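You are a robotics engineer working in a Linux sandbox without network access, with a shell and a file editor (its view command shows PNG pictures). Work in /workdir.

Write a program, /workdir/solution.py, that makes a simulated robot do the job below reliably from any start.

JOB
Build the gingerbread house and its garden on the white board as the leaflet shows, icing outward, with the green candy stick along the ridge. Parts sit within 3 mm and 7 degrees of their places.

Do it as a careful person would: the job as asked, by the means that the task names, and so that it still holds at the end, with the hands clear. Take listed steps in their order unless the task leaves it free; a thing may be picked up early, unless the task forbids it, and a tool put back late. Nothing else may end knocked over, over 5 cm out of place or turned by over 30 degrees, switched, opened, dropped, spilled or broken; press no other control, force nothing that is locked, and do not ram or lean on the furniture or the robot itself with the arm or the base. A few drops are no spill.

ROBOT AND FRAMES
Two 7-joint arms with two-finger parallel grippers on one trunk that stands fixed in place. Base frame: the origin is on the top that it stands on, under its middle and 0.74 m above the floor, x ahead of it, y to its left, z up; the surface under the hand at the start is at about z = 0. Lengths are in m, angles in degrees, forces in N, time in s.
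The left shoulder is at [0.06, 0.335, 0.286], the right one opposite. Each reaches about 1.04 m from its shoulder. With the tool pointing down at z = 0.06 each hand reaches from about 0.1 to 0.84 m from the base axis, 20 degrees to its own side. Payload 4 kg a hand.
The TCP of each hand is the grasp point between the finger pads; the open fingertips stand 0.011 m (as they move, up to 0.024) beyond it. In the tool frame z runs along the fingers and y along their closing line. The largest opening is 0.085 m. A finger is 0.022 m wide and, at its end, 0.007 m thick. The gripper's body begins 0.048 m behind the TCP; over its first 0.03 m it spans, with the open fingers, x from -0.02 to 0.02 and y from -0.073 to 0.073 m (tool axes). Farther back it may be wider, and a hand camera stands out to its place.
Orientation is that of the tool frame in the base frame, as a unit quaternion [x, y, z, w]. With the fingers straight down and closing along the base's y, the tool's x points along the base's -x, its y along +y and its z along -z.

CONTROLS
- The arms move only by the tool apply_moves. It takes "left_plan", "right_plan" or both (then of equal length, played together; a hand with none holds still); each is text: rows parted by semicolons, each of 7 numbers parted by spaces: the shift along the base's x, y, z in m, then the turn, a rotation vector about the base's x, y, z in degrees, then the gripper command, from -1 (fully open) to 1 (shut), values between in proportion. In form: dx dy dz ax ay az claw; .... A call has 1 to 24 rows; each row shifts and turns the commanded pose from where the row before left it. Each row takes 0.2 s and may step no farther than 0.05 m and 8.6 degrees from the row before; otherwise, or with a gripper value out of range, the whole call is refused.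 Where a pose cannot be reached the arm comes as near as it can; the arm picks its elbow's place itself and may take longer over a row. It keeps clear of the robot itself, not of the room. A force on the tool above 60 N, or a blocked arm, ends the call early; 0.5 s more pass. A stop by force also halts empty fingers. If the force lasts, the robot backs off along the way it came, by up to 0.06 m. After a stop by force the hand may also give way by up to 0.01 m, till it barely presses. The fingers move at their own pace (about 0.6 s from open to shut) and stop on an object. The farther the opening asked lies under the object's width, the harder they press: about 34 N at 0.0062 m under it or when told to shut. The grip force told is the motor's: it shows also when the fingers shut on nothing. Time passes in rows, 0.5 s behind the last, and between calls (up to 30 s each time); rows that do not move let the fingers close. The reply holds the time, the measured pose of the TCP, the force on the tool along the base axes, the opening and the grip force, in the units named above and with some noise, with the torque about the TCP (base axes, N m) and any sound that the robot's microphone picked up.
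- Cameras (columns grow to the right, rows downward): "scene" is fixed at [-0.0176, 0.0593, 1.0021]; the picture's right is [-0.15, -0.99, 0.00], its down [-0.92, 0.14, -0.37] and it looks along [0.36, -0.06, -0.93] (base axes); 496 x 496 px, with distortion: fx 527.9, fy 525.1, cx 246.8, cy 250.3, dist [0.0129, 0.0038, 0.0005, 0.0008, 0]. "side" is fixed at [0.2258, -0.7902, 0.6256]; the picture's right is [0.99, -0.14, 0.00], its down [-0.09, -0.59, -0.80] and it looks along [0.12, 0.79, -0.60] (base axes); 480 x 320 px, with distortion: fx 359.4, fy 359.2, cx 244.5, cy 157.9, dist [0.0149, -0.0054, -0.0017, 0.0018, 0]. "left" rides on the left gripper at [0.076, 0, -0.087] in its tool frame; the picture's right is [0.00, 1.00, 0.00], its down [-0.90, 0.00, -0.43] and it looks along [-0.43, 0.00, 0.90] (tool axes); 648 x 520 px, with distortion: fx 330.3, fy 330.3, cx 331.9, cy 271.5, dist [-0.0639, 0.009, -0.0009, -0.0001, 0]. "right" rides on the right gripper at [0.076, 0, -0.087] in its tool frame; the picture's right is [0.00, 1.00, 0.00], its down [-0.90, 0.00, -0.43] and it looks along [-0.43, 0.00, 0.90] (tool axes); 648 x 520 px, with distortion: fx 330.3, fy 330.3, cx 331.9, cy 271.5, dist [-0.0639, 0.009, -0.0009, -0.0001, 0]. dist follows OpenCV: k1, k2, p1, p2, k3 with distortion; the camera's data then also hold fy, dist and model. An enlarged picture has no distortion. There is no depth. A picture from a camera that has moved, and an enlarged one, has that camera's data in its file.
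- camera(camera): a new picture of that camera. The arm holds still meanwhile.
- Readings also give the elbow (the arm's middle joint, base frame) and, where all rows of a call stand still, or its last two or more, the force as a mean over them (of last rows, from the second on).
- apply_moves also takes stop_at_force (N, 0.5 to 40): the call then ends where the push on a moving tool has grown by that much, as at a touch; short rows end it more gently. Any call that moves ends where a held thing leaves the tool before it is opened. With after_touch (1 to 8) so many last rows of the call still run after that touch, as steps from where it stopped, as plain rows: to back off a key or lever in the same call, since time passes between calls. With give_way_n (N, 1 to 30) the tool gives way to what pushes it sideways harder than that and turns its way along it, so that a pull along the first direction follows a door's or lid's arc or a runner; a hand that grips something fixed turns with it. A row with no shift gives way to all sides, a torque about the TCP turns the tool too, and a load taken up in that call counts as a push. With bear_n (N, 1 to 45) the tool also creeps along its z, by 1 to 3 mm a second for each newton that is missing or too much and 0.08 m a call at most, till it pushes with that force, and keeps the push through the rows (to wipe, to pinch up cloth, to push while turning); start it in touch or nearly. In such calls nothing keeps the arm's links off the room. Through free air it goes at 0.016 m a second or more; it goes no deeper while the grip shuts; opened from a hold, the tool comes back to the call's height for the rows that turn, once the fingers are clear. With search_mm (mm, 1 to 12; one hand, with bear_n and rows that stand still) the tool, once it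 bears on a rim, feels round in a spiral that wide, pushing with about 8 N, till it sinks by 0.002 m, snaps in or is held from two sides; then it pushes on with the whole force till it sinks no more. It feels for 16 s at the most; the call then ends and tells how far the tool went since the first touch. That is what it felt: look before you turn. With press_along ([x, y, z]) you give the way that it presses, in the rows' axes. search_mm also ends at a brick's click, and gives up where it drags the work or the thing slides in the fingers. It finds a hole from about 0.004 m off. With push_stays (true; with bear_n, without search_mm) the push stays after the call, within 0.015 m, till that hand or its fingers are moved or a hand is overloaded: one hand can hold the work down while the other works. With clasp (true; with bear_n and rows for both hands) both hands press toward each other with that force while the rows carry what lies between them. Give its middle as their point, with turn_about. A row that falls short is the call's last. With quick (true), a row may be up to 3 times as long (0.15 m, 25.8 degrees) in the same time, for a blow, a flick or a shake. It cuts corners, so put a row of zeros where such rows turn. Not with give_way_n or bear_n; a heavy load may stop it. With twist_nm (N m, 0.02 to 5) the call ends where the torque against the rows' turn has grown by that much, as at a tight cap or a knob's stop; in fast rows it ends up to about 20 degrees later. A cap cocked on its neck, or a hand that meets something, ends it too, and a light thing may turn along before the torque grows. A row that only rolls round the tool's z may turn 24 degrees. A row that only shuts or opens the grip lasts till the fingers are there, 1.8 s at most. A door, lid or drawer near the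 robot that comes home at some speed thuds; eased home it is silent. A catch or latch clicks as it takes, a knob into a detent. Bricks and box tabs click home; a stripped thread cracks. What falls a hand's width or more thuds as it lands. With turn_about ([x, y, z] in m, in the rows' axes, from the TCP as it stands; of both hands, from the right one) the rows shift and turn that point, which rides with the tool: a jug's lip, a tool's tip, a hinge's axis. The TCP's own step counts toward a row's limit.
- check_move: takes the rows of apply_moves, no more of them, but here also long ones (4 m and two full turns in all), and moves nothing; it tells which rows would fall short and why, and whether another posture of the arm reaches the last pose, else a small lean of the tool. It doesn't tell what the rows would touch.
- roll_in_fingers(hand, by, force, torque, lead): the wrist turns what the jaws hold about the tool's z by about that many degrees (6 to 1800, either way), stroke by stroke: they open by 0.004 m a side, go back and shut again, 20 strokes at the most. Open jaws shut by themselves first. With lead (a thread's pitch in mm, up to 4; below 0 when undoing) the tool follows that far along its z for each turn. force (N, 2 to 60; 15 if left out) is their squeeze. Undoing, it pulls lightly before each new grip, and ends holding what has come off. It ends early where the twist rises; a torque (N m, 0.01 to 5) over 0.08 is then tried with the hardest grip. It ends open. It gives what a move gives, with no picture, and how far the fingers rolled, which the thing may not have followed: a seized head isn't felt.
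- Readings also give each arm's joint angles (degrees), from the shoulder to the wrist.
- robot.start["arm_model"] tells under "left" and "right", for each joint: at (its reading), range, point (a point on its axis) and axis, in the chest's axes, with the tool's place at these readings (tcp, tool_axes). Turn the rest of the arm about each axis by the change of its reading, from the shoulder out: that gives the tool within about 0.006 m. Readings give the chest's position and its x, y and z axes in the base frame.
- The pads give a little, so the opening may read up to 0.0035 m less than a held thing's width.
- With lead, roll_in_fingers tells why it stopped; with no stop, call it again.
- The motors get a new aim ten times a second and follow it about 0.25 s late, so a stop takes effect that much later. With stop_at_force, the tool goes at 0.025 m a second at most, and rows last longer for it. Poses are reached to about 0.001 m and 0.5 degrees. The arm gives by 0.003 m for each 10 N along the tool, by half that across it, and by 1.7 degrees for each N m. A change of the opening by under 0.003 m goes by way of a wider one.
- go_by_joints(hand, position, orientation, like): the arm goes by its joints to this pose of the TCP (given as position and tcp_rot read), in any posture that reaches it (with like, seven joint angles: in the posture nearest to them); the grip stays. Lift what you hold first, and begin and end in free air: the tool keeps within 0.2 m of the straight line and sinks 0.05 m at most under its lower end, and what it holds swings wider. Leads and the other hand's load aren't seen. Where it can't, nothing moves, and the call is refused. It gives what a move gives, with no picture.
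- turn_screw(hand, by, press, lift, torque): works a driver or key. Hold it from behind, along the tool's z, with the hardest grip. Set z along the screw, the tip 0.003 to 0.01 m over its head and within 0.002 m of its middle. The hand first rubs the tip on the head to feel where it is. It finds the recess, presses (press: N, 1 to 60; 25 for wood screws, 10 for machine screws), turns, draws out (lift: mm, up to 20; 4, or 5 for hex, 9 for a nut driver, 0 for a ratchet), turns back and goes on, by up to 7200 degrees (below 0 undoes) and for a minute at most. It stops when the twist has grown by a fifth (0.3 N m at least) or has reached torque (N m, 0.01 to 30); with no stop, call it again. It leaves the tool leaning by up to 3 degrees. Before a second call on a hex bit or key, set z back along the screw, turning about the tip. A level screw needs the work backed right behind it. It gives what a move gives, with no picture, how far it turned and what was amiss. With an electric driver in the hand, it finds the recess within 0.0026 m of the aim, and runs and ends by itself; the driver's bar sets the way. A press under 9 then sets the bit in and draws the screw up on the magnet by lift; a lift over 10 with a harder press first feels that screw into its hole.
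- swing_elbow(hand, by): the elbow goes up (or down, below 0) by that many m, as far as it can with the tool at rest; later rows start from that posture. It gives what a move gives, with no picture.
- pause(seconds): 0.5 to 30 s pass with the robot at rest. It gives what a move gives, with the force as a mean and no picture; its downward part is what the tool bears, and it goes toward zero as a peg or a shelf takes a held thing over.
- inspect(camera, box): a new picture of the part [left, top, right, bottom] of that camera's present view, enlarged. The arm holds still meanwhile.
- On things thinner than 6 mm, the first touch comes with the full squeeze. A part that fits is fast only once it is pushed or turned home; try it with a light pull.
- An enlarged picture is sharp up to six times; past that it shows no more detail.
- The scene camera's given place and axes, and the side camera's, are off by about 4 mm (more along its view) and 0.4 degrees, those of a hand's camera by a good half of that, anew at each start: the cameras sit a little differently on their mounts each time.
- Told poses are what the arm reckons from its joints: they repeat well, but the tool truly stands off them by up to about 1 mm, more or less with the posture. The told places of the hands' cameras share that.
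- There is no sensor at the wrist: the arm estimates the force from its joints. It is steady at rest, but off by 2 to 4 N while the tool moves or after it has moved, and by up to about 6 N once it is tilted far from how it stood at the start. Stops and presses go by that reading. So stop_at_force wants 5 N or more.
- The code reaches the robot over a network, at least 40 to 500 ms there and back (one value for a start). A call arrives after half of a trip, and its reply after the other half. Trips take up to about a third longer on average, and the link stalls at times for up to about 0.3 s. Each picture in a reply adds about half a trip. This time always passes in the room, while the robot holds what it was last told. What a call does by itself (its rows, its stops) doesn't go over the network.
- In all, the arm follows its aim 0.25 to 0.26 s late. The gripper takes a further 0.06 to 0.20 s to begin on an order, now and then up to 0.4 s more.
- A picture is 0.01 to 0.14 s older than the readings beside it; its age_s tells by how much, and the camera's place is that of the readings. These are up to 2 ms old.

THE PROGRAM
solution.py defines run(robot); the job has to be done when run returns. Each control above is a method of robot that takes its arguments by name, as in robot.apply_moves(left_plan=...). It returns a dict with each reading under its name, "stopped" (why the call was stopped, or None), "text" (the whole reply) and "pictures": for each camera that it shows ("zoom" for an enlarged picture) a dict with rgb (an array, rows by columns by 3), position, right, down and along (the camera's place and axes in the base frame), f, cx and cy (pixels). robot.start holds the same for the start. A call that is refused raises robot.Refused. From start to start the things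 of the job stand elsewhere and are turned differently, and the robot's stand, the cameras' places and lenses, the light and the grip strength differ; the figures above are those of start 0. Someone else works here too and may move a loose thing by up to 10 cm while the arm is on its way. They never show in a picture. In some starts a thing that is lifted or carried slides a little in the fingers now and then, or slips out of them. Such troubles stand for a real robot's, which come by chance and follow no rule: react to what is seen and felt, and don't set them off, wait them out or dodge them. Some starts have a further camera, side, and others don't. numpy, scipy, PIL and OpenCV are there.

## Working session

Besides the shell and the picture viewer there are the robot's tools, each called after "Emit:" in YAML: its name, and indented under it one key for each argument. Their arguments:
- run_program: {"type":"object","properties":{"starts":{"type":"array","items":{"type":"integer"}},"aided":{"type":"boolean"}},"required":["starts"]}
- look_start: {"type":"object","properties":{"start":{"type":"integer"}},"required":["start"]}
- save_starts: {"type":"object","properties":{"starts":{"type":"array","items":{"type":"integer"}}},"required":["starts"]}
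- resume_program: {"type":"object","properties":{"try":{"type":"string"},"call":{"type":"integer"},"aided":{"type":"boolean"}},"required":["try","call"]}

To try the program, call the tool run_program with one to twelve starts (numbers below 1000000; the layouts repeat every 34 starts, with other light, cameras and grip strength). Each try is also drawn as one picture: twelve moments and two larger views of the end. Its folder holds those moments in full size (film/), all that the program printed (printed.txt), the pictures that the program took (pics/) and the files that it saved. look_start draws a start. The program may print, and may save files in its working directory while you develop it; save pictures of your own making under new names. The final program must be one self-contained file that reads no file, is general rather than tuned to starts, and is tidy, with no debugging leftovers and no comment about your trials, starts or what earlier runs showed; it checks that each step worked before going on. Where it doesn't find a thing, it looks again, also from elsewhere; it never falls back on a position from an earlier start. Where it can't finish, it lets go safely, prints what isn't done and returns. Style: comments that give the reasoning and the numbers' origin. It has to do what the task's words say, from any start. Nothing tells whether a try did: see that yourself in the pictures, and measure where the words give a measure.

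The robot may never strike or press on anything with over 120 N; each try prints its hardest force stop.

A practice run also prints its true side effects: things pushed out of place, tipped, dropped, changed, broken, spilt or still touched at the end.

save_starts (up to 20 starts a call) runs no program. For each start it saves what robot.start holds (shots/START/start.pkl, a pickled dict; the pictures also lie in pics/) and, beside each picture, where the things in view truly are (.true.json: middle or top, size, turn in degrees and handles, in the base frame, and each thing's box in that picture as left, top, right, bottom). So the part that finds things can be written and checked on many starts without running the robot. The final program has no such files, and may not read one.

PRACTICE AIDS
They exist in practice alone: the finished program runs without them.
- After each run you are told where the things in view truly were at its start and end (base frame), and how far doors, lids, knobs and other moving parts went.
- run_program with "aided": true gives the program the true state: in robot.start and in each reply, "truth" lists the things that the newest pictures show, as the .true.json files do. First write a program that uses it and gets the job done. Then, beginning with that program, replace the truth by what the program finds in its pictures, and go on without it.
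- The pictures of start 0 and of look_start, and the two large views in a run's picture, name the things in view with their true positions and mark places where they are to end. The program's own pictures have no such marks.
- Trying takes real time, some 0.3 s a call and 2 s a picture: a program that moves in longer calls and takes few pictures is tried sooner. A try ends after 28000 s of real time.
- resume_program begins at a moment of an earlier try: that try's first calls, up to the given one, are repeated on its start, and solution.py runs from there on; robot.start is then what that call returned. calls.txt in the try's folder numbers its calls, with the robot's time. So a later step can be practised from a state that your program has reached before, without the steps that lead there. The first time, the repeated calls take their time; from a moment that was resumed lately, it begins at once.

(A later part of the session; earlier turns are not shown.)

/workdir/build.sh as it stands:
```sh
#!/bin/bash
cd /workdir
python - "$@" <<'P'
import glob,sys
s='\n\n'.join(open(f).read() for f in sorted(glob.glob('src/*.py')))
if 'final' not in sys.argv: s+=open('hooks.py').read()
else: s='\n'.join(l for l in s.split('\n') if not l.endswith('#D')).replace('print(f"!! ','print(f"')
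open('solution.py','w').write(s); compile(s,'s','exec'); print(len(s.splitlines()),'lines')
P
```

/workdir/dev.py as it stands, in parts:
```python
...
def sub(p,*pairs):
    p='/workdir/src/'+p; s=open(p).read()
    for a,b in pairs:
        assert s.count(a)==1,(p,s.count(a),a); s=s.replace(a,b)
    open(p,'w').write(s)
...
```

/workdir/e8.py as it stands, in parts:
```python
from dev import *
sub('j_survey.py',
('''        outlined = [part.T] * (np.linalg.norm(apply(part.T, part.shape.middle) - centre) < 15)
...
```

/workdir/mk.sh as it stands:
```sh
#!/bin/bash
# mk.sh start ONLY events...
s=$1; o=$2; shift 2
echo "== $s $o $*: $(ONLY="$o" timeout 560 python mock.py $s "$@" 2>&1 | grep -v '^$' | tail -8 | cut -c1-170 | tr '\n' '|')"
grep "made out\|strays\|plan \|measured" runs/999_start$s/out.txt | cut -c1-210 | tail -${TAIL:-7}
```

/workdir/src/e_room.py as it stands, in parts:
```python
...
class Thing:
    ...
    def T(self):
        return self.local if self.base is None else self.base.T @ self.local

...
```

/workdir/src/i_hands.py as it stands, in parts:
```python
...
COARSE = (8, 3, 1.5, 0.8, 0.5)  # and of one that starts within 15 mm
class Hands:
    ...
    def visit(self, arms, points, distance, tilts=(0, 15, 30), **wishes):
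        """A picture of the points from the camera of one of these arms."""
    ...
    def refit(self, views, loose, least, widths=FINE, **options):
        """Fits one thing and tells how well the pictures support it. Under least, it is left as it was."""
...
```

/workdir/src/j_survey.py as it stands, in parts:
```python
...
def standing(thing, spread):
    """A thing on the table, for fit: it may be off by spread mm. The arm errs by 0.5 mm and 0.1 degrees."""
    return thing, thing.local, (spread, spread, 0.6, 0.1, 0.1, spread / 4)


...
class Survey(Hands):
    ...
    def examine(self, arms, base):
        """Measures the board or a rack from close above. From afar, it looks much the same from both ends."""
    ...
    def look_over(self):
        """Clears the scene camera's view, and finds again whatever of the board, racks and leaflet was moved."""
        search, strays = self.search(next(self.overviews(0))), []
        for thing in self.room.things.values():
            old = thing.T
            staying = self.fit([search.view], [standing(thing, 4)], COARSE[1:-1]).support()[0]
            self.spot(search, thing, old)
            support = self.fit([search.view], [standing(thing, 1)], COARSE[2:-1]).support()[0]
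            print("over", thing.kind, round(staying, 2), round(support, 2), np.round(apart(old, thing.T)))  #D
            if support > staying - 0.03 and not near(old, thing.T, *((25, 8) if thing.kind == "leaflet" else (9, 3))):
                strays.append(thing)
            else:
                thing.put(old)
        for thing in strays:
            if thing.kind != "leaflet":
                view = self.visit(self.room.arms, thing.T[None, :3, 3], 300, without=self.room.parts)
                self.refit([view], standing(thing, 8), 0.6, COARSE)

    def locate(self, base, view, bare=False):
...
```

```bash
cd /workdir; export OMP_NUM_THREADS=1; sed -i '/print("  spot", round(score/d' src/j_survey.py; python - <<'E'
from dev import sub
sub('j_survey.py',('''            if thing.kind != "leaflet":
                view = self.visit(self.room.arms, thing.T[None, :3, 3], 300, without=self.room.parts)
                self.refit([view], standing(thing, 8), 0.6, COARSE)
''','''            if thing.kind != "leaflet":
                self.examine(self.room.arms, thing)
'''))
E
./build.sh; (./mk.sh 7 "lollipop" move:2 > o1.txt &  ./mk.sh 12 "wall" move:1:large_rack > o2.txt; wait); cat o1.txt o2.txt; grep -h "examine\|over " runs/999_start7/out.txt runs/999_start12/out.txt | cut -c1-120
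```

```text
2786 lines
== 7 lollipop move:2: 69 !! right cane: the board isn't where it was|141 the house and its garden are built|mock 7 clock 283 bad []|
  32    67 f11 plan left cane 1.3 [('leave', 'right', 'left cane')] 30.4 [ 0.   -0.26 -0.97] [11.  0. 54.]
  52   100 f22 plan right cane 2.2 [('leave', 'left', 'right cane')] 30.4 [ 0.   -0.71 -0.71] [11. -3. 57.]
  80   163 f28 plan right cane 0.7 [('leave', 'left', 'right cane')] 30.31794263042724 [-0.   -0.71 -0.71] [11. -3. 57.]
  92   180 f36 plan lollipop 2.5 [('leave', 'right', 'lollipop')] 26 [-0.97  0.   -0.26] [-5.  0. 66.]
 109   216 f43  measured [-0.1  0.   0.6 -0.3 -0.1  0. ]
 109   216 f43 plan lollipop 0.5 [('leave', 'right', 'lollipop')] 24.365274979098718 [-0.97 -0.   -0.26] [-4. -0. 66.]
== 12 wall move:1:large_rack: mock: collision right -2.0 at 93|61 !! right wall: the large rack isn't where it was|99 the house and its garden are built|mock 12 clock 179 bad []|
  32    67 f11 plan left wall 1.8 [('leave', 'right', 'left wall')] 6.6 [-0.26  0.   -0.97] [24.  0. 40.]
  54   105 f20 plan right wall 1.8 [('leave', 'left', 'right wall')] 6.6 [ 0.71  0.   -0.71] [ 7.  0. 42.]
  70   133 f23 plan right wall 3.1 [('leave', 'left', 'right wall')] 6.6 [ 0.71  0.   -0.71] [-19.   0.  42.]
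  12    34 f2 examine board [(1.0), (0.54)]
  15    36 f4 examine large rack [(0.98), (0.62)]
  22    54 f7 examine board [(1.0), (0.54)]
  25    57 f9 examine small rack [(0.97), (0.38)]
  76   154 f26 over board 0.08 0.98 [53. 12.]
  76   154 f26 over large rack 0.9 0.89 [0. 0.]
  76   154 f26 over small rack 0.95 0.95 [1. 0.]
  76   154 f26 over leaflet 1.0 1.0 [1. 0.]
  80   163 f28 examine board [(1.0), (0.49)]
  12    33 f2 examine board [(1.0), (0.55)]
  15    36 f4 examine large rack [(0.98), (0.52)]
  22    54 f7 examine board [(1.0), (0.55)]
  25    56 f9 examine small rack [(0.99), (0.38)]
  66   124 f21 over board 1.0 1.0 [2. 0.]
  66   124 f21 over large rack 0.59 0.92 [54. 12.]
  66   124 f21 over small rack 0.96 0.96 [1. 0.]
  66   124 f21 over leaflet 1.0 1.0 [1. 0.]
  70   133 f23 examine large rack [(0.97), (0.53)]
```

```bash
cd /workdir; cp -r src bak/src_13; ./build.sh
```

```text
2786 lines
```

Emit:
run_program:
  starts: [408,409,410,412,413,415,416,417,418,419,421,432]

```text
start 408: the program ran to its end; ended at 1120 s after 577 calls; force stops 0; side effects: none; picture: runs/041_start408/film.png
truly, at the start (base frame, m): slotted house board middle [0.398, 0.039, 0.01], turned 89.0 degrees; gingerbread side wall middle [0.268, 0.268, 0.047], turned -89.0 degrees; gingerbread door gable middle [0.36, 0.269, 0.064], turned -89.0 degrees; gingerbread roof middle [0.452, 0.27, 0.056], turned -89.0 degrees; gingerbread fence middle [0.244, -0.178, 0.034], turned -99.0 degrees; candy cane middle [0.263, -0.257, 0.044], turned -9.0 degrees; gingerbread side wall middle [0.314, 0.268, 0.047], turned -89.0 degrees; gingerbread window gable middle [0.406, 0.27, 0.064], turned -89.0 degrees; gingerbread roof middle [0.498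, 0.271, 0.056], turned -89.0 degrees; gingerbread fence middle [0.289, -0.185, 0.034], turned -99.0 degrees; candy cane middle [0.322, -0.266, 0.044], turned -9.0 degrees; gingerbread door piece middle [0.198, -0.171, 0.04], turned -99.0 degrees; tabbed tree half middle [0.335, -0.192, 0.048], turned -99.0 degrees; pointed tree half middle [0.38, -0.199, 0.051], turned -99.0 degrees; lollipop middle [0.347, -0.374, 0.008], turned -66.0 degrees; candy stick middle [0.369, -0.274, 0.069], turned -9.0 degrees
truly, at the end (base frame, m): slotted house board middle [0.398, 0.039, 0.01], turned 89.0 degrees; gingerbread side wall middle [0.373, 0.054, 0.045], turned 179.0 degrees; gingerbread door gable middle [0.418, 0.013, 0.073], turned -91.0 degrees; gingerbread roof middle [0.374, 0.049, 0.096], turned 179.0 degrees; gingerbread fence middle [0.479, -0.042, 0.032], turned -91.0 degrees; candy cane middle [0.457, 0.055, 0.046], turned 90.0 degrees; gingerbread side wall middle [0.372, -0.026, 0.045], turned -1.0 degrees; gingerbread window gable middle [0.328, 0.015, 0.073], turned -91.0 degrees; gingerbread roof middle [0.373, -0.021, 0.096], turned -1.0 degrees; gingerbread fence middle [0.481, 0.066, 0.032], turned -91.0 degrees; candy cane middle [0.455, -0.03, 0.046], turned -92.0 degrees; gingerbread door piece middle [0.427, 0.013, 0.038], turned 89.0 degrees; tabbed tree half middle [0.365, 0.125, 0.046], turned -91.0 degrees; pointed tree half middle [0.365, 0.125, 0.06], turned -1.0 degrees; lollipop middle [0.461, 0.132, 0.046], turned -26.0 degrees; candy stick middle [0.374, 0.014, 0.132], turned 89.0 degrees
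110 !! door gable: it slipped out of the fingers
149 !! door gable: the fingers closed to 6.4 mm
173 !! door gable: the fingers closed to 5.9 mm
196 !! door gable: the fingers closed to 5.9 mm
220 !! door gable: the fingers closed to 5.9 mm
247 !! door gable: the fingers closed to 5.9 mm
577 the house and its garden are built

start 409: the program ran to its end; ended at 808 s after 447 calls; force stops 0; side effects: none; picture: runs/041_start409/film.png
truly, at the start (base frame, m): slotted house board middle [0.216, -0.02, 0.01], turned 105.0 degrees; gingerbread side wall middle [0.228, 0.229, 0.047], turned -91.0 degrees; gingerbread door gable middle [0.32, 0.228, 0.064], turned -91.0 degrees; gingerbread roof middle [0.412, 0.227, 0.056], turned -91.0 degrees; gingerbread fence middle [0.245, -0.324, 0.034], turned -93.0 degrees; candy cane middle [0.273, -0.4, 0.044], turned -3.0 degrees; gingerbread side wall middle [0.274, 0.229, 0.047], turned -91.0 degrees; gingerbread window gable middle [0.366, 0.228, 0.064], turned -91.0 degrees; gingerbread roof middle [0.458, 0.227, 0.056], turned -91.0 degrees; gingerbread fence middle [0.291, -0.326, 0.034], turned -93.0 degrees; candy cane middle [0.332, -0.404, 0.044], turned -3.0 degrees; gingerbread door piece middle [0.199, -0.321, 0.04], turned -93.0 degrees; tabbed tree half middle [0.337, -0.329, 0.048], turned -93.0 degrees; pointed tree half middle [0.383, -0.332, 0.051], turned -93.0 degrees; lollipop middle [0.427, -0.103, 0.008], turned -52.0 degrees; candy stick middle [0.38, -0.407, 0.069], turned -3.0 degrees
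truly, at the end (base frame, m): slotted house board middle [0.216, -0.02, 0.01], turned 105.0 degrees; gingerbread side wall middle [0.188, -0.011, 0.045], turned -165.0 degrees; gingerbread door gable middle [0.241, -0.038, 0.073], turned 105.0 degrees; gingerbread roof middle [0.207, -0.083, 0.096], turned 15.0 degrees; gingerbread fence middle [0.315, -0.075, 0.032], turned 105.0 degrees; candy cane middle [0.289, -0.071, 0.046], turned -75.0 degrees; gingerbread side wall middle [0.208, -0.089, 0.045], turned 15.0 degrees; gingerbread window gable middle [0.154, -0.061, 0.073], turned -75.0 degrees; gingerbread roof middle [0.19, -0.016, 0.096], turned -165.0 degrees; gingerbread fence middle [0.287, 0.029, 0.032], turned -75.0 degrees; candy cane middle [0.267, 0.012, 0.046], turned 105.0 degrees; gingerbread door piece middle [0.25, -0.036, 0.038], turned 105.0 degrees; tabbed tree half middle [0.161, 0.054, 0.046], turned 105.0 degrees; pointed tree half middle [0.161, 0.055, 0.06], turned 14.0 degrees; lollipop middle [0.25, 0.087, 0.046], turned -85.0 degrees; candy stick middle [0.197, -0.05, 0.132], turned 105.0 degrees
447 the house and its garden are built

start 410: the program ran to its end; ended at 845 s after 404 calls; force stops 0; side effects: none; picture: runs/041_start410/film.png
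truly, at the start (base frame, m): slotted house board middle [0.287, 0.049, 0.01], turned 117.0 degrees; gingerbread side wall middle [0.192, 0.409, 0.047], turned -114.0 degrees; gingerbread door gable middle [0.275, 0.371, 0.064], turned -114.0 degrees; gingerbread roof middle [0.359, 0.333, 0.056], turned -114.0 degrees; gingerbread fence middle [0.241, -0.185, 0.034], turned -90.0 degrees; candy cane middle [0.272, -0.26, 0.044], turned 0.0 degrees; gingerbread side wall middle [0.233, 0.39, 0.047], turned -114.0 degrees; gingerbread window gable middle [0.317, 0.352, 0.064], turned -114.0 degrees; gingerbread roof middle [0.401, 0.314, 0.056], turned -114.0 degrees; gingerbread fence middle [0.287, -0.185, 0.034], turned -90.0 degrees; candy cane middle [0.332, -0.26, 0.044], turned 0.0 degrees; gingerbread door piece middle [0.195, -0.185, 0.04], turned -90.0 degrees; tabbed tree half middle [0.333, -0.185, 0.048], turned -90.0 degrees; pointed tree half middle [0.379, -0.185, 0.051], turned -90.0 degrees; lollipop middle [0.326, -0.35, 0.008], turned 145.0 degrees; candy stick middle [0.38, -0.26, 0.069], turned 0.0 degrees
truly, at the end (base frame, m): slotted house board middle [0.287, 0.049, 0.01], turned 117.0 degrees; gingerbread side wall middle [0.258, 0.051, 0.045], turned -153.0 degrees; gingerbread door gable middle [0.317, 0.036, 0.073], turned 117.0 degrees; gingerbread roof middle [0.293, -0.015, 0.096], turned 27.0 degrees; gingerbread fence middle [0.396, 0.016, 0.032], turned -63.0 degrees; candy cane middle [0.33, 0.091, 0.046], turned 118.0 degrees; gingerbread side wall middle [0.295, -0.02, 0.045], turned 27.0 degrees; gingerbread window gable middle [0.236, -0.004, 0.073], turned -63.0 degrees; gingerbread roof middle [0.261, 0.047, 0.096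], turned -153.0 degrees; gingerbread fence middle [0.347, 0.112, 0.032], turned -63.0 degrees; candy cane middle [0.369, 0.016, 0.046], turned -63.0 degrees; gingerbread door piece middle [0.325, 0.04, 0.038], turned 117.0 degrees; tabbed tree half middle [0.217, 0.109, 0.046], turned -63.0 degrees; pointed tree half middle [0.217, 0.109, 0.06], turned 27.0 degrees; lollipop middle [0.297, 0.161, 0.046], turned -51.0 degrees; candy stick middle [0.276, 0.015, 0.132], turned 117.0 degrees
404 the house and its garden are built

start 412: the program ran to its end; ended at 850 s after 438 calls; force stops 0; side effects: none; picture: runs/041_start412/film.png
truly, at the start (base frame, m): slotted house board middle [0.37, -0.134, 0.01], turned -100.0 degrees; gingerbread side wall middle [0.146, 0.135, 0.047], turned -83.0 degrees; gingerbread door gable middle [0.237, 0.146, 0.064], turned -83.0 degrees; gingerbread roof middle [0.328, 0.158, 0.056], turned -83.0 degrees; gingerbread fence middle [0.2, -0.369, 0.034], turned -85.0 degrees; candy cane middle [0.238, -0.441, 0.044], turned 6.0 degrees; gingerbread side wall middle [0.191, 0.141, 0.047], turned -83.0 degrees; gingerbread window gable middle [0.283, 0.152, 0.064], turned -83.0 degrees; gingerbread roof middle [0.374, 0.163, 0.056], turned -83.0 degrees; gingerbread fence middle [0.245, -0.364, 0.034], turned -85.0 degrees; candy cane middle [0.298, -0.435, 0.044], turned 5.0 degrees; gingerbread door piece middle [0.154, -0.373, 0.04], turned -85.0 degrees; tabbed tree half middle [0.291, -0.36, 0.048], turned -85.0 degrees; pointed tree half middle [0.337, -0.356, 0.051], turned -85.0 degrees; lollipop middle [0.157, -0.208, 0.008], turned -130.0 degrees; candy stick middle [0.345, -0.43, 0.069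], turned 5.0 degrees
truly, at the end (base frame, m): slotted house board middle [0.37, -0.134, 0.01], turned -100.0 degrees; gingerbread side wall middle [0.392, -0.153, 0.045], turned -11.0 degrees; gingerbread door gable middle [0.355, -0.106, 0.073], turned -100.0 degrees; gingerbread roof middle [0.405, -0.08, 0.096], turned 169.0 degrees; gingerbread fence middle [0.304, -0.042, 0.032], turned -100.0 degrees; candy cane middle [0.325, -0.057, 0.046], turned 81.0 degrees; gingerbread side wall middle [0.406, -0.075, 0.045], turned 169.0 degrees; gingerbread window gable middle [0.443, -0.122, 0.073], turned 80.0 degrees; gingerbread roof middle [0.393, -0.148, 0.096], turned -11.0 degrees; gingerbread fence middle [0.283, -0.148, 0.032], turned 79.0 degrees; candy cane middle [0.309, -0.141, 0.046], turned -100.0 degrees; gingerbread door piece middle [0.346, -0.104, 0.038], turned -100.0 degrees; tabbed tree half middle [0.389, -0.224, 0.046], turned -100.0 degrees; pointed tree half middle [0.389, -0.225, 0.06], turned -10.0 degrees; lollipop middle [0.294, -0.217, 0.046], turned 151.0 degrees; candy stick middle [0.4, -0.114, 0.132], turned 79.0 degrees
438 the house and its garden are built

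start 413: the program ran to its end; ended at 711 s after 420 calls; force stops 0; side effects: none; picture: runs/041_start413/film.png
truly, at the start (base frame, m): slotted house board middle [0.363, -0.102, 0.01], turned -80.0 degrees; gingerbread side wall middle [0.175, 0.15, 0.047], turned -83.0 degrees; gingerbread door gable middle [0.266, 0.161, 0.064], turned -83.0 degrees; gingerbread roof middle [0.358, 0.172, 0.056], turned -83.0 degrees; gingerbread fence middle [0.3, -0.348, 0.034], turned -89.0 degrees; candy cane middle [0.332, -0.423, 0.044], turned 1.0 degrees; gingerbread side wall middle [0.221, 0.156, 0.047], turned -83.0 degrees; gingerbread window gable middle [0.312, 0.167, 0.064], turned -83.0 degrees; gingerbread roof middle [0.403, 0.178, 0.056], turned -83.0 degrees; gingerbread fence middle [0.346, -0.347, 0.034], turned -89.0 degrees; candy cane middle [0.392, -0.422, 0.044], turned 1.0 degrees; gingerbread door piece middle [0.254, -0.349, 0.04], turned -89.0 degrees; tabbed tree half middle [0.392, -0.347, 0.048], turned -89.0 degrees; pointed tree half middle [0.437, -0.346, 0.051], turned -89.0 degrees; lollipop middle [0.085, -0.426, 0.008], turned 126.0 degrees; candy stick middle [0.44, -0.421, 0.069], turned 1.0 degrees
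truly, at the end (base frame, m): slotted house board middle [0.363, -0.102, 0.01], turned -80.0 degrees; gingerbread side wall middle [0.377, -0.033, 0.045], turned -170.0 degrees; gingerbread door gable middle [0.339, -0.081, 0.073], turned -80.0 degrees; gingerbread roof middle [0.377, -0.039, 0.096], turned -170.0 degrees; gingerbread fence middle [0.268, -0.037, 0.032], turned -80.0 degrees; candy cane middle [0.294, -0.044, 0.046], turned 100.0 degrees; gingerbread side wall middle [0.39, -0.112, 0.045], turned 10.0 degrees; gingerbread window gable middle [0.428, -0.065, 0.073], turned 100.0 degrees; gingerbread roof middle [0.39, -0.107, 0.096], turned 10.0 degrees; gingerbread fence middle [0.287, -0.144, 0.032], turned 100.0 degrees; candy cane middle [0.309, -0.129, 0.046], turned -81.0 degrees; gingerbread door piece middle [0.33, -0.082, 0.038], turned -80.0 degrees; tabbed tree half middle [0.412, -0.179, 0.046], turned -80.0 degrees; pointed tree half middle [0.412, -0.179, 0.06], turned -170.0 degrees; lollipop middle [0.32, -0.206, 0.046], turned 153.0 degrees; candy stick middle [0.383, -0.073, 0.132], turned -80.0 degrees
420 the house and its garden are built

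start 415: the program ran to its end; ended at 851 s after 459 calls; force stops 0; side effects: none; picture: runs/041_start415/film.png
truly, at the start (base frame, m): slotted house board middle [0.438, -0.01, 0.01], turned 0.0 degrees; gingerbread side wall middle [0.176, -0.124, 0.047], turned -5.0 degrees; gingerbread door gable middle [0.184, -0.032, 0.064], turned -5.0 degrees; gingerbread roof middle [0.192, 0.06, 0.056], turned -5.0 degrees; gingerbread fence middle [0.741, -0.153, 0.034], turned 26.0 degrees; candy cane middle [0.795, -0.093, 0.044], turned 116.0 degrees; gingerbread side wall middle [0.18, -0.078, 0.047], turned -5.0 degrees; gingerbread window gable middle [0.188, 0.014, 0.064], turned -5.0 degrees; gingerbread roof middle [0.196, 0.105, 0.056], turned -5.0 degrees; gingerbread fence middle [0.721, -0.112, 0.034], turned 26.0 degrees; candy cane middle [0.769, -0.039, 0.044], turned 116.0 degrees; gingerbread door piece middle [0.761, -0.195, 0.04], turned 26.0 degrees; tabbed tree half middle [0.701, -0.07, 0.048], turned 26.0 degrees; pointed tree half middle [0.682, -0.029, 0.051], turned 26.0 degrees; lollipop middle [0.488, -0.202, 0.008], turned -64.0 degrees; candy stick middle [0.749, 0.004, 0.069], turned 116.0 degrees
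truly, at the end (base frame, m): slotted house board middle [0.438, -0.01, 0.01], turned 0.0 degrees; gingerbread side wall middle [0.453, 0.015, 0.045], turned 90.0 degrees; gingerbread door gable middle [0.413, -0.03, 0.073], turned 0.0 degrees; gingerbread roof middle [0.448, 0.016, 0.096], turned 90.0 degrees; gingerbread fence middle [0.467, -0.092, 0.032], turned -180.0 degrees; candy cane middle [0.456, -0.068, 0.046], turned 0.0 degrees; gingerbread side wall middle [0.373, 0.015, 0.045], turned -90.0 degrees; gingerbread window gable middle [0.413, 0.06, 0.073], turned -180.0 degrees; gingerbread roof middle [0.378, 0.014, 0.096], turned -90.0 degrees; gingerbread fence middle [0.359, -0.093, 0.032], turned 0.0 degrees; candy cane middle [0.37, -0.068, 0.046], turned -180.0 degrees; gingerbread door piece middle [0.413, -0.039, 0.038], turned 0.0 degrees; tabbed tree half middle [0.523, 0.025, 0.046], turned 0.0 degrees; pointed tree half middle [0.523, 0.026, 0.06], turned 90.0 degrees; lollipop middle [0.534, -0.071, 0.046], turned 110.0 degrees; candy stick middle [0.413, 0.014, 0.132], turned -180.0 degrees
192 !! tabbed tree half: it has slid in the fingers
199 !! tabbed tree half: it has slid in the fingers
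459 the house and its garden are built

start 416: the program ran to its end; ended at 903 s after 455 calls; force stops 0; side effects: none; picture: runs/041_start416/film.png
truly, at the start (base frame, m): slotted house board middle [0.335, -0.043, 0.01], turned -11.0 degrees; gingerbread side wall middle [0.152, 0.221, 0.047], turned -81.0 degrees; gingerbread door gable middle [0.243, 0.236, 0.064], turned -81.0 degrees; gingerbread roof middle [0.334, 0.251, 0.056], turned -81.0 degrees; gingerbread fence middle [0.322, -0.301, 0.034], turned -73.0 degrees; candy cane middle [0.374, -0.363, 0.044], turned 17.0 degrees; gingerbread side wall middle [0.198, 0.228, 0.047], turned -81.0 degrees; gingerbread window gable middle [0.288, 0.243, 0.064], turned -81.0 degrees; gingerbread roof middle [0.379, 0.258, 0.056], turned -81.0 degrees; gingerbread fence middle [0.366, -0.287, 0.034], turned -73.0 degrees; candy cane middle [0.431, -0.346, 0.044], turned 17.0 degrees; gingerbread door piece middle [0.278, -0.314, 0.04], turned -73.0 degrees; tabbed tree half middle [0.41, -0.274, 0.048], turned -73.0 degrees; pointed tree half middle [0.454, -0.26, 0.051], turned -73.0 degrees; lollipop middle [0.044, -0.168, 0.008], turned -73.0 degrees; candy stick middle [0.477, -0.332, 0.069], turned 17.0 degrees
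truly, at the end (base frame, m): slotted house board middle [0.335, -0.043, 0.01], turned -11.0 degrees; gingerbread side wall middle [0.276, -0.006, 0.045], turned -101.0 degrees; gingerbread door gable middle [0.307, -0.058, 0.073], turned -11.0 degrees; gingerbread roof middle [0.35, -0.02, 0.096], turned 79.0 degrees; gingerbread fence middle [0.243, -0.109, 0.032], turned -10.0 degrees; candy cane middle [0.258, -0.088, 0.046], turned 170.0 degrees; gingerbread side wall middle [0.355, -0.021, 0.045], turned 79.0 degrees; gingerbread window gable middle [0.324, 0.03, 0.073], turned 169.0 degrees; gingerbread roof middle [0.281, -0.007, 0.096], turned -101.0 degrees; gingerbread fence middle [0.349, -0.129, 0.032], turned -11.0 degrees; candy cane middle [0.342, -0.104, 0.046], turned -11.0 degrees; gingerbread door piece middle [0.305, -0.068, 0.038], turned -11.0 degrees; tabbed tree half middle [0.425, -0.025, 0.046], turned -11.0 degrees; pointed tree half middle [0.425, -0.025, 0.06], turned -101.0 degrees; lollipop middle [0.42, -0.119, 0.046], turned -50.0 degrees; candy stick middle [0.315, -0.015, 0.132], turned 169.0 degrees
455 the house and its garden are built

start 417: the program ran to its end; ended at 836 s after 415 calls; force stops 0; side effects: none; picture: runs/041_start417/film.png
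truly, at the start (base frame, m): slotted house board middle [0.357, 0.096, 0.01], turned -94.0 degrees; gingerbread side wall middle [0.188, 0.393, 0.047], turned -82.0 degrees; gingerbread door gable middle [0.279, 0.407, 0.064], turned -82.0 degrees; gingerbread roof middle [0.37, 0.42, 0.056], turned -82.0 degrees; gingerbread fence middle [0.181, -0.161, 0.034], turned -87.0 degrees; candy cane middle [0.215, -0.235, 0.044], turned 3.0 degrees; gingerbread side wall middle [0.233, 0.4, 0.047], turned -82.0 degrees; gingerbread window gable middle [0.324, 0.414, 0.064], turned -82.0 degrees; gingerbread roof middle [0.415, 0.427, 0.056], turned -82.0 degrees; gingerbread fence middle [0.227, -0.159, 0.034], turned -87.0 degrees; candy cane middle [0.275, -0.232, 0.044], turned 3.0 degrees; gingerbread door piece middle [0.135, -0.163, 0.04], turned -87.0 degrees; tabbed tree half middle [0.273, -0.157, 0.048], turned -87.0 degrees; pointed tree half middle [0.319, -0.155, 0.051], turned -87.0 degrees; lollipop middle [0.136, 0.015, 0.008], turned 6.0 degrees; candy stick middle [0.323, -0.23, 0.069], turned 3.0 degrees
truly, at the end (base frame, m): slotted house board middle [0.357, 0.096, 0.01], turned -94.0 degrees; gingerbread side wall middle [0.386, 0.158, 0.045], turned 176.0 degrees; gingerbread door gable middle [0.339, 0.121, 0.073], turned -94.0 degrees; gingerbread roof middle [0.381, 0.084, 0.096], turned -4.0 degrees; gingerbread fence middle [0.273, 0.072, 0.032], turned 87.0 degrees; candy cane middle [0.304, 0.167, 0.046], turned 86.0 degrees; gingerbread side wall middle [0.381, 0.079, 0.045], turned -4.0 degrees; gingerbread window gable middle [0.428, 0.116, 0.073], turned 86.0 degrees; gingerbread roof middle [0.386, 0.153, 0.096], turned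 176.0 degrees; gingerbread fence middle [0.28, 0.181, 0.032], turned -94.0 degrees; candy cane middle [0.298, 0.083, 0.046], turned -95.0 degrees; gingerbread door piece middle [0.329, 0.122, 0.038], turned -94.0 degrees; tabbed tree half middle [0.386, 0.009, 0.046], turned -94.0 degrees; pointed tree half middle [0.386, 0.009, 0.06], turned -4.0 degrees; lollipop middle [0.288, 0.006, 0.046], turned 157.0 degrees; candy stick middle [0.383, 0.119, 0.132], turned 86.0 degrees
350 !! right cane: no free way for the left arm
415 the house and its garden are built

start 418: the program ran to its end; ended at 694 s after 409 calls; force stops 0; side effects: none; picture: runs/041_start418/film.png
truly, at the start (base frame, m): slotted house board middle [0.334, 0.137, 0.01], turned 168.0 degrees; gingerbread side wall middle [0.256, 0.362, 0.047], turned -78.0 degrees; gingerbread door gable middle [0.346, 0.381, 0.064], turned -78.0 degrees; gingerbread roof middle [0.436, 0.399, 0.056], turned -78.0 degrees; gingerbread fence middle [0.152, -0.11, 0.034], turned -104.0 degrees; candy cane middle [0.164, -0.19, 0.044], turned -14.0 degrees; gingerbread side wall middle [0.301, 0.372, 0.047], turned -78.0 degrees; gingerbread window gable middle [0.391, 0.39, 0.064], turned -78.0 degrees; gingerbread roof middle [0.481, 0.408, 0.056], turned -78.0 degrees; gingerbread fence middle [0.196, -0.121, 0.034], turned -104.0 degrees; candy cane middle [0.223, -0.205, 0.044], turned -14.0 degrees; gingerbread door piece middle [0.107, -0.099, 0.04], turned -104.0 degrees; tabbed tree half middle [0.241, -0.132, 0.048], turned -104.0 degrees; pointed tree half middle [0.286, -0.143, 0.051], turned -104.0 degrees; lollipop middle [0.441, -0.142, 0.008], turned 27.0 degrees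; candy stick middle [0.269, -0.216, 0.069], turned -14.0 degrees
truly, at the end (base frame, m): slotted house board middle [0.334, 0.137, 0.01], turned 168.0 degrees; gingerbread side wall middle [0.314, 0.115, 0.045], turned -102.0 degrees; gingerbread door gable middle [0.363, 0.151, 0.073], turned 168.0 degrees; gingerbread roof middle [0.319, 0.113, 0.096], turned -102.0 degrees; gingerbread fence middle [0.429, 0.201, 0.032], turned 168.0 degrees; candy cane middle [0.412, 0.18, 0.046], turned -12.0 degrees; gingerbread side wall middle [0.393, 0.099, 0.045], turned 78.0 degrees; gingerbread window gable middle [0.344, 0.063, 0.073], turned -12.0 degrees; gingerbread roof middle [0.388, 0.1, 0.096], turned 78.0 degrees; gingerbread fence middle [0.323, 0.222, 0.032], turned -12.0 degrees; candy cane middle [0.329, 0.197, 0.046], turned 168.0 degrees; gingerbread door piece middle [0.365, 0.16, 0.038], turned 168.0 degrees; tabbed tree half middle [0.244, 0.12, 0.046], turned 168.0 degrees; pointed tree half middle [0.244, 0.12, 0.06], turned -102.0 degrees; lollipop middle [0.252, 0.216, 0.046], turned -27.0 degrees; candy stick middle [0.353, 0.106, 0.132], turned -11.0 degrees
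409 the house and its garden are built

start 419: the program ran to its end; ended at 547 s after 295 calls; force stops 0; side effects: none; picture: runs/041_start419/film.png
truly, at the start (base frame, m): slotted house board middle [0.306, -0.144, 0.01], turned 14.0 degrees; gingerbread side wall middle [0.164, 0.175, 0.047], turned -114.0 degrees; gingerbread door gable middle [0.248, 0.138, 0.064], turned -114.0 degrees; gingerbread roof middle [0.333, 0.101, 0.056], turned -114.0 degrees; gingerbread fence middle [0.241, -0.335, 0.034], turned -90.0 degrees; candy cane middle [0.273, -0.41, 0.044], turned 0.0 degrees; gingerbread side wall middle [0.206, 0.156, 0.047], turned -114.0 degrees; gingerbread window gable middle [0.291, 0.119, 0.064], turned -114.0 degrees; gingerbread roof middle [0.375, 0.082, 0.056], turned -114.0 degrees; gingerbread fence middle [0.287, -0.335, 0.034], turned -90.0 degrees; candy cane middle [0.333, -0.41, 0.044], turned 0.0 degrees; gingerbread door piece middle [0.195, -0.335, 0.04], turned -90.0 degrees; tabbed tree half middle [0.333, -0.335, 0.048], turned -90.0 degrees; pointed tree half middle [0.379, -0.335, 0.051], turned -90.0 degrees; lollipop middle [0.241, -0.516, 0.008], turned -94.0 degrees; candy stick middle [0.38, -0.41, 0.069], turned 0.0 degrees
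truly, at the end (base frame, m): slotted house board middle [0.306, -0.144, 0.01], turned 14.0 degrees; gingerbread side wall middle [0.314, -0.117, 0.045], turned 104.0 degrees; gingerbread door gable middle [0.286, -0.17, 0.073], turned 14.0 degrees; gingerbread roof middle [0.31, -0.118, 0.096], turned 104.0 degrees; gingerbread fence middle [0.241, -0.335, 0.034], turned -90.0 degrees; candy cane middle [0.272, -0.41, 0.044], turned 0.0 degrees; gingerbread side wall middle [0.237, -0.136, 0.045], turned -76.0 degrees; gingerbread window gable middle [0.265, -0.082, 0.073], turned -167.0 degrees; gingerbread roof middle [0.242, -0.134, 0.096], turned -76.0 degrees; gingerbread fence middle [0.287, -0.335, 0.034], turned -90.0 degrees; candy cane middle [0.332, -0.41, 0.044], turned 0.0 degrees; gingerbread door piece middle [0.288, -0.179, 0.038], turned 14.0 degrees; tabbed tree half middle [0.38, -0.09, 0.046], turned -166.0 degrees; pointed tree half middle [0.38, -0.091, 0.06], turned -76.0 degrees; lollipop middle [0.241, -0.516, 0.008], turned -94.0 degrees; candy stick middle [0.276, -0.129, 0.132], turned -166.0 degrees
292 !! candy stick: no arm can take it to its place
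295 !! candy stick: no arm can take it to its place
295 not done: candy stick, left fence, right fence, left cane, right cane, lollipop

start 421: the program ran to its end; ended at 755 s after 427 calls; force stops 0; side effects: none; picture: runs/041_start421/film.png
truly, at the start (base frame, m): slotted house board middle [0.388, -0.218, 0.01], turned -178.0 degrees; gingerbread side wall middle [0.13, 0.021, 0.047], turned -80.0 degrees; gingerbread door gable middle [0.221, 0.037, 0.064], turned -80.0 degrees; gingerbread roof middle [0.311, 0.053, 0.056], turned -80.0 degrees; gingerbread fence middle [0.166, -0.456, 0.034], turned -92.0 degrees; candy cane middle [0.195, -0.532, 0.044], turned -2.0 degrees; gingerbread side wall middle [0.175, 0.029, 0.047], turned -80.0 degrees; gingerbread window gable middle [0.266, 0.045, 0.064], turned -80.0 degrees; gingerbread roof middle [0.357, 0.06, 0.056], turned -80.0 degrees; gingerbread fence middle [0.212, -0.458, 0.034], turned -92.0 degrees; candy cane middle [0.255, -0.534, 0.044], turned -2.0 degrees; gingerbread door piece middle [0.12, -0.455, 0.04], turned -92.0 degrees; tabbed tree half middle [0.258, -0.459, 0.048], turned -92.0 degrees; pointed tree half middle [0.304, -0.46, 0.051], turned -92.0 degrees; lollipop middle [0.194, -0.273, 0.008], turned 11.0 degrees; candy stick middle [0.302, -0.535, 0.069], turned -2.0 degrees
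truly, at the end (base frame, m): slotted house board middle [0.388, -0.218, 0.01], turned -178.0 degrees; gingerbread side wall middle [0.374, -0.244, 0.045], turned -88.0 degrees; gingerbread door gable middle [0.413, -0.198, 0.073], turned -178.0 degrees; gingerbread roof middle [0.379, -0.245, 0.096], turned -88.0 degrees; gingerbread fence middle [0.464, -0.134, 0.032], turned 2.0 degrees; candy cane middle [0.454, -0.158, 0.046], turned 3.0 degrees; gingerbread side wall middle [0.454, -0.241, 0.045], turned 92.0 degrees; gingerbread window gable middle [0.415, -0.288, 0.073], turned 2.0 degrees; gingerbread roof middle [0.449, -0.241, 0.096], turned 92.0 degrees; gingerbread fence middle [0.356, -0.138, 0.032], turned 2.0 degrees; candy cane middle [0.368, -0.161, 0.046], turned -179.0 degrees; gingerbread door piece middle [0.411, -0.188, 0.038], turned -178.0 degrees; tabbed tree half middle [0.304, -0.257, 0.046], turned 2.0 degrees; pointed tree half middle [0.303, -0.256, 0.06], turned 92.0 degrees; lollipop middle [0.292, -0.162, 0.046], turned 15.0 degrees; candy stick middle [0.414, -0.243, 0.132], turned -178.0 degrees
427 the house and its garden are built

start 432: the program ran to its end; ended at 845 s after 452 calls; force stops 0; side effects: none; picture: runs/041_start432/film.png
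truly, at the start (base frame, m): slotted house board middle [0.376, -0.239, 0.01], turned -84.0 degrees; gingerbread side wall middle [0.134, 0.051, 0.047], turned -98.0 degrees; gingerbread door gable middle [0.225, 0.038, 0.064], turned -98.0 degrees; gingerbread roof middle [0.316, 0.025, 0.056], turned -98.0 degrees; gingerbread fence middle [0.162, -0.47, 0.034], turned -86.0 degrees; candy cane middle [0.198, -0.543, 0.044], turned 4.0 degrees; gingerbread side wall middle [0.179, 0.045, 0.047], turned -98.0 degrees; gingerbread window gable middle [0.27, 0.031, 0.064], turned -98.0 degrees; gingerbread roof middle [0.361, 0.018, 0.056], turned -98.0 degrees; gingerbread fence middle [0.207, -0.467, 0.034], turned -86.0 degrees; candy cane middle [0.258, -0.538, 0.044], turned 4.0 degrees; gingerbread door piece middle [0.116, -0.474, 0.04], turned -86.0 degrees; tabbed tree half middle [0.253, -0.463, 0.048], turned -86.0 degrees; pointed tree half middle [0.299, -0.46, 0.051], turned -86.0 degrees; lollipop middle [0.452, -0.533, 0.008], turned -138.0 degrees; candy stick middle [0.306, -0.535, 0.069], turned 4.0 degrees
truly, at the end (base frame, m): slotted house board middle [0.376, -0.239, 0.01], turned -84.0 degrees; gingerbread side wall middle [0.402, -0.251, 0.045], turned 7.0 degrees; gingerbread door gable middle [0.353, -0.216, 0.073], turned -84.0 degrees; gingerbread roof middle [0.402, -0.246, 0.096], turned 6.0 degrees; gingerbread fence middle [0.297, -0.277, 0.032], turned -84.0 degrees; candy cane middle [0.319, -0.263, 0.046], turned -85.0 degrees; gingerbread side wall middle [0.393, -0.172, 0.045], turned -173.0 degrees; gingerbread window gable middle [0.442, -0.207, 0.073], turned 97.0 degrees; gingerbread roof middle [0.394, -0.177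, 0.096], turned -174.0 degrees; gingerbread fence middle [0.285, -0.17, 0.032], turned 97.0 degrees; candy cane middle [0.311, -0.178, 0.046], turned 94.0 degrees; gingerbread door piece middle [0.344, -0.218, 0.038], turned -83.0 degrees; tabbed tree half middle [0.42, -0.32, 0.046], turned -83.0 degrees; pointed tree half middle [0.42, -0.32, 0.06], turned 7.0 degrees; lollipop middle [0.328, -0.34, 0.046], turned 176.0 degrees; candy stick middle [0.396, -0.212, 0.132], turned 96.0 degrees
390 !! left cane: no free way for the right arm
452 the house and its garden are built
```

```bash
cd /workdir; tail -42 runs/041_start419/out.txt | cut -c1-200
```

```text
 236   431 f89 plan right roof 3.3 [('leave', 'left', 'right roof')] 6.6 [ 0.  0. -1.] [ 0.  0. 67.]
 244   450 f90   refit large rack 1.0 1771 [-0.1  2.1 -0.3  0.2  0.1 -0.1]
 244   450 f91   refit large rack 1.0 1772 [ 0.  -0.  -0.1  0.1  0.  -0. ]
 244   450 f92   refit roof 0.98 268 [ 0.3  0.1 -0.1  0.   0.   0.2]
 246   455 f92  at [-0.1  0.   0.5 -0.5  0.  -0.1]
 247   457 f92  grip 6.6 6.2 6.9 3.2
 252   467 f93   refit board 1.0 429 [-0.3  1.3 -1.   0.3  0.  -0.1]
 252   467 f94  held 0.99 162 1.0 0.2 False
 257   473 f94   line [0 0 0] [ 0.4 -0.1  0.8]
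 259   475 f94  in -0.2 [ 0.7  0.7 -0.6 -0.2 -0.1  0.3]
 259   475 f95   refit board 1.0 512 [ 0.1  0.   0.2  0.1  0.1 -0. ]
 259   475 f96   refit roof 1.0 155 [-1.4  1.3 -0.  -1.  -0.3 -0.1]
 259   475 f96   gap 0.0
 262   479 f97   refit board 1.0 749 [ 0.1  0.3  0.7 -0.   0.2 -0.1]
 262   479 f98   refit roof 0.89 192 [-2.  -0.5 -0.8 -0.3  1.4  0.3]
 262   479 f98  verify 1 [-0.6 -0.5  0.6 -0.3  1.4  0.3]
 262   479 f98  verify 1 [-0.6 -0.5  0.6 -0.3  1.4  0.3]
 262   479 f98 plan candy stick 1.4 [('leave', 'right', 'candy stick')] 11 [-0.71  0.   -0.71] [ 3.  0. 81.]
 270   501 f99   refit small rack 1.0 793 [ 0.4  2.1 -0.3  0.1  0.1 -0. ]
 270   501 f100   refit small rack 1.0 792 [ 0.   0.1  0.4  0.1 -0.1  0. ]
 270   501 f101   refit stick 0.98 127 [-0.  -0.1 -0.  -0.2 -0.5  0. ]
 272   506 f101  at [ 0.3  0.5  0.3  0.3 -0.  -0.3]
 273   508 f101  grip 11.0 5.0 10.9 21.2
 278   519 f102   refit board 0.98 433 [-0.5 -1.9  1.3 -0.2  0.  -0.1]
 278   519 f103  held 0.93 79 0.8 0.3 False
 283   526 f103   line [0 0 0] [-0.1 -0.3 -0.6]
 285   527 f103  in -1.6 [-0.   0.8  1.4 -0.2  0.4 -0.5]
 285   527 f104  held 0.96 80 0.8 0.2 False
 288   531 f105   refit board 1.0 420 [-0.1  0.1  0.  -0.1 -0.  -0. ]
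 288   531 f106   refit stick 1.0 165 [-0.  -2.5  0.4  0.1 -0.   0.1]
 288   531 f106  verify 1 [-0.1 -2.5  0.5  0.1 -0.   0.1]
 292   540 f107   refit board 1.0 960 [-0.7  1.5 -0.5  0.2  0.1  0.1]
 292   540 f108   refit stick 0.99 466 [ 0.  -3.2  0.2 -0.  -3.4  0. ]
 292   540 f108  verify 2 [ 0.  -3.2  0.1 -0.  -3.4  0. ]
 292   540 f108 !! candy stick: no arm can take it to its place
 295   546 f108 over board 0.97 0.96 [3. 0.]
 295   546 f108 over large rack 1.0 1.0 [2. 0.]
 295   546 f108 over small rack 0.99 1.0 [2. 0.]
 295   546 f108 over leaflet 1.0 1.0 [1. 0.]
 295   546 f108 !! candy stick: no arm can take it to its place
 295   546 f108 not done: candy stick, left fence, right fence, left cane, right cane, lollipop
 295   546 f108 real 995 cpu 44
```

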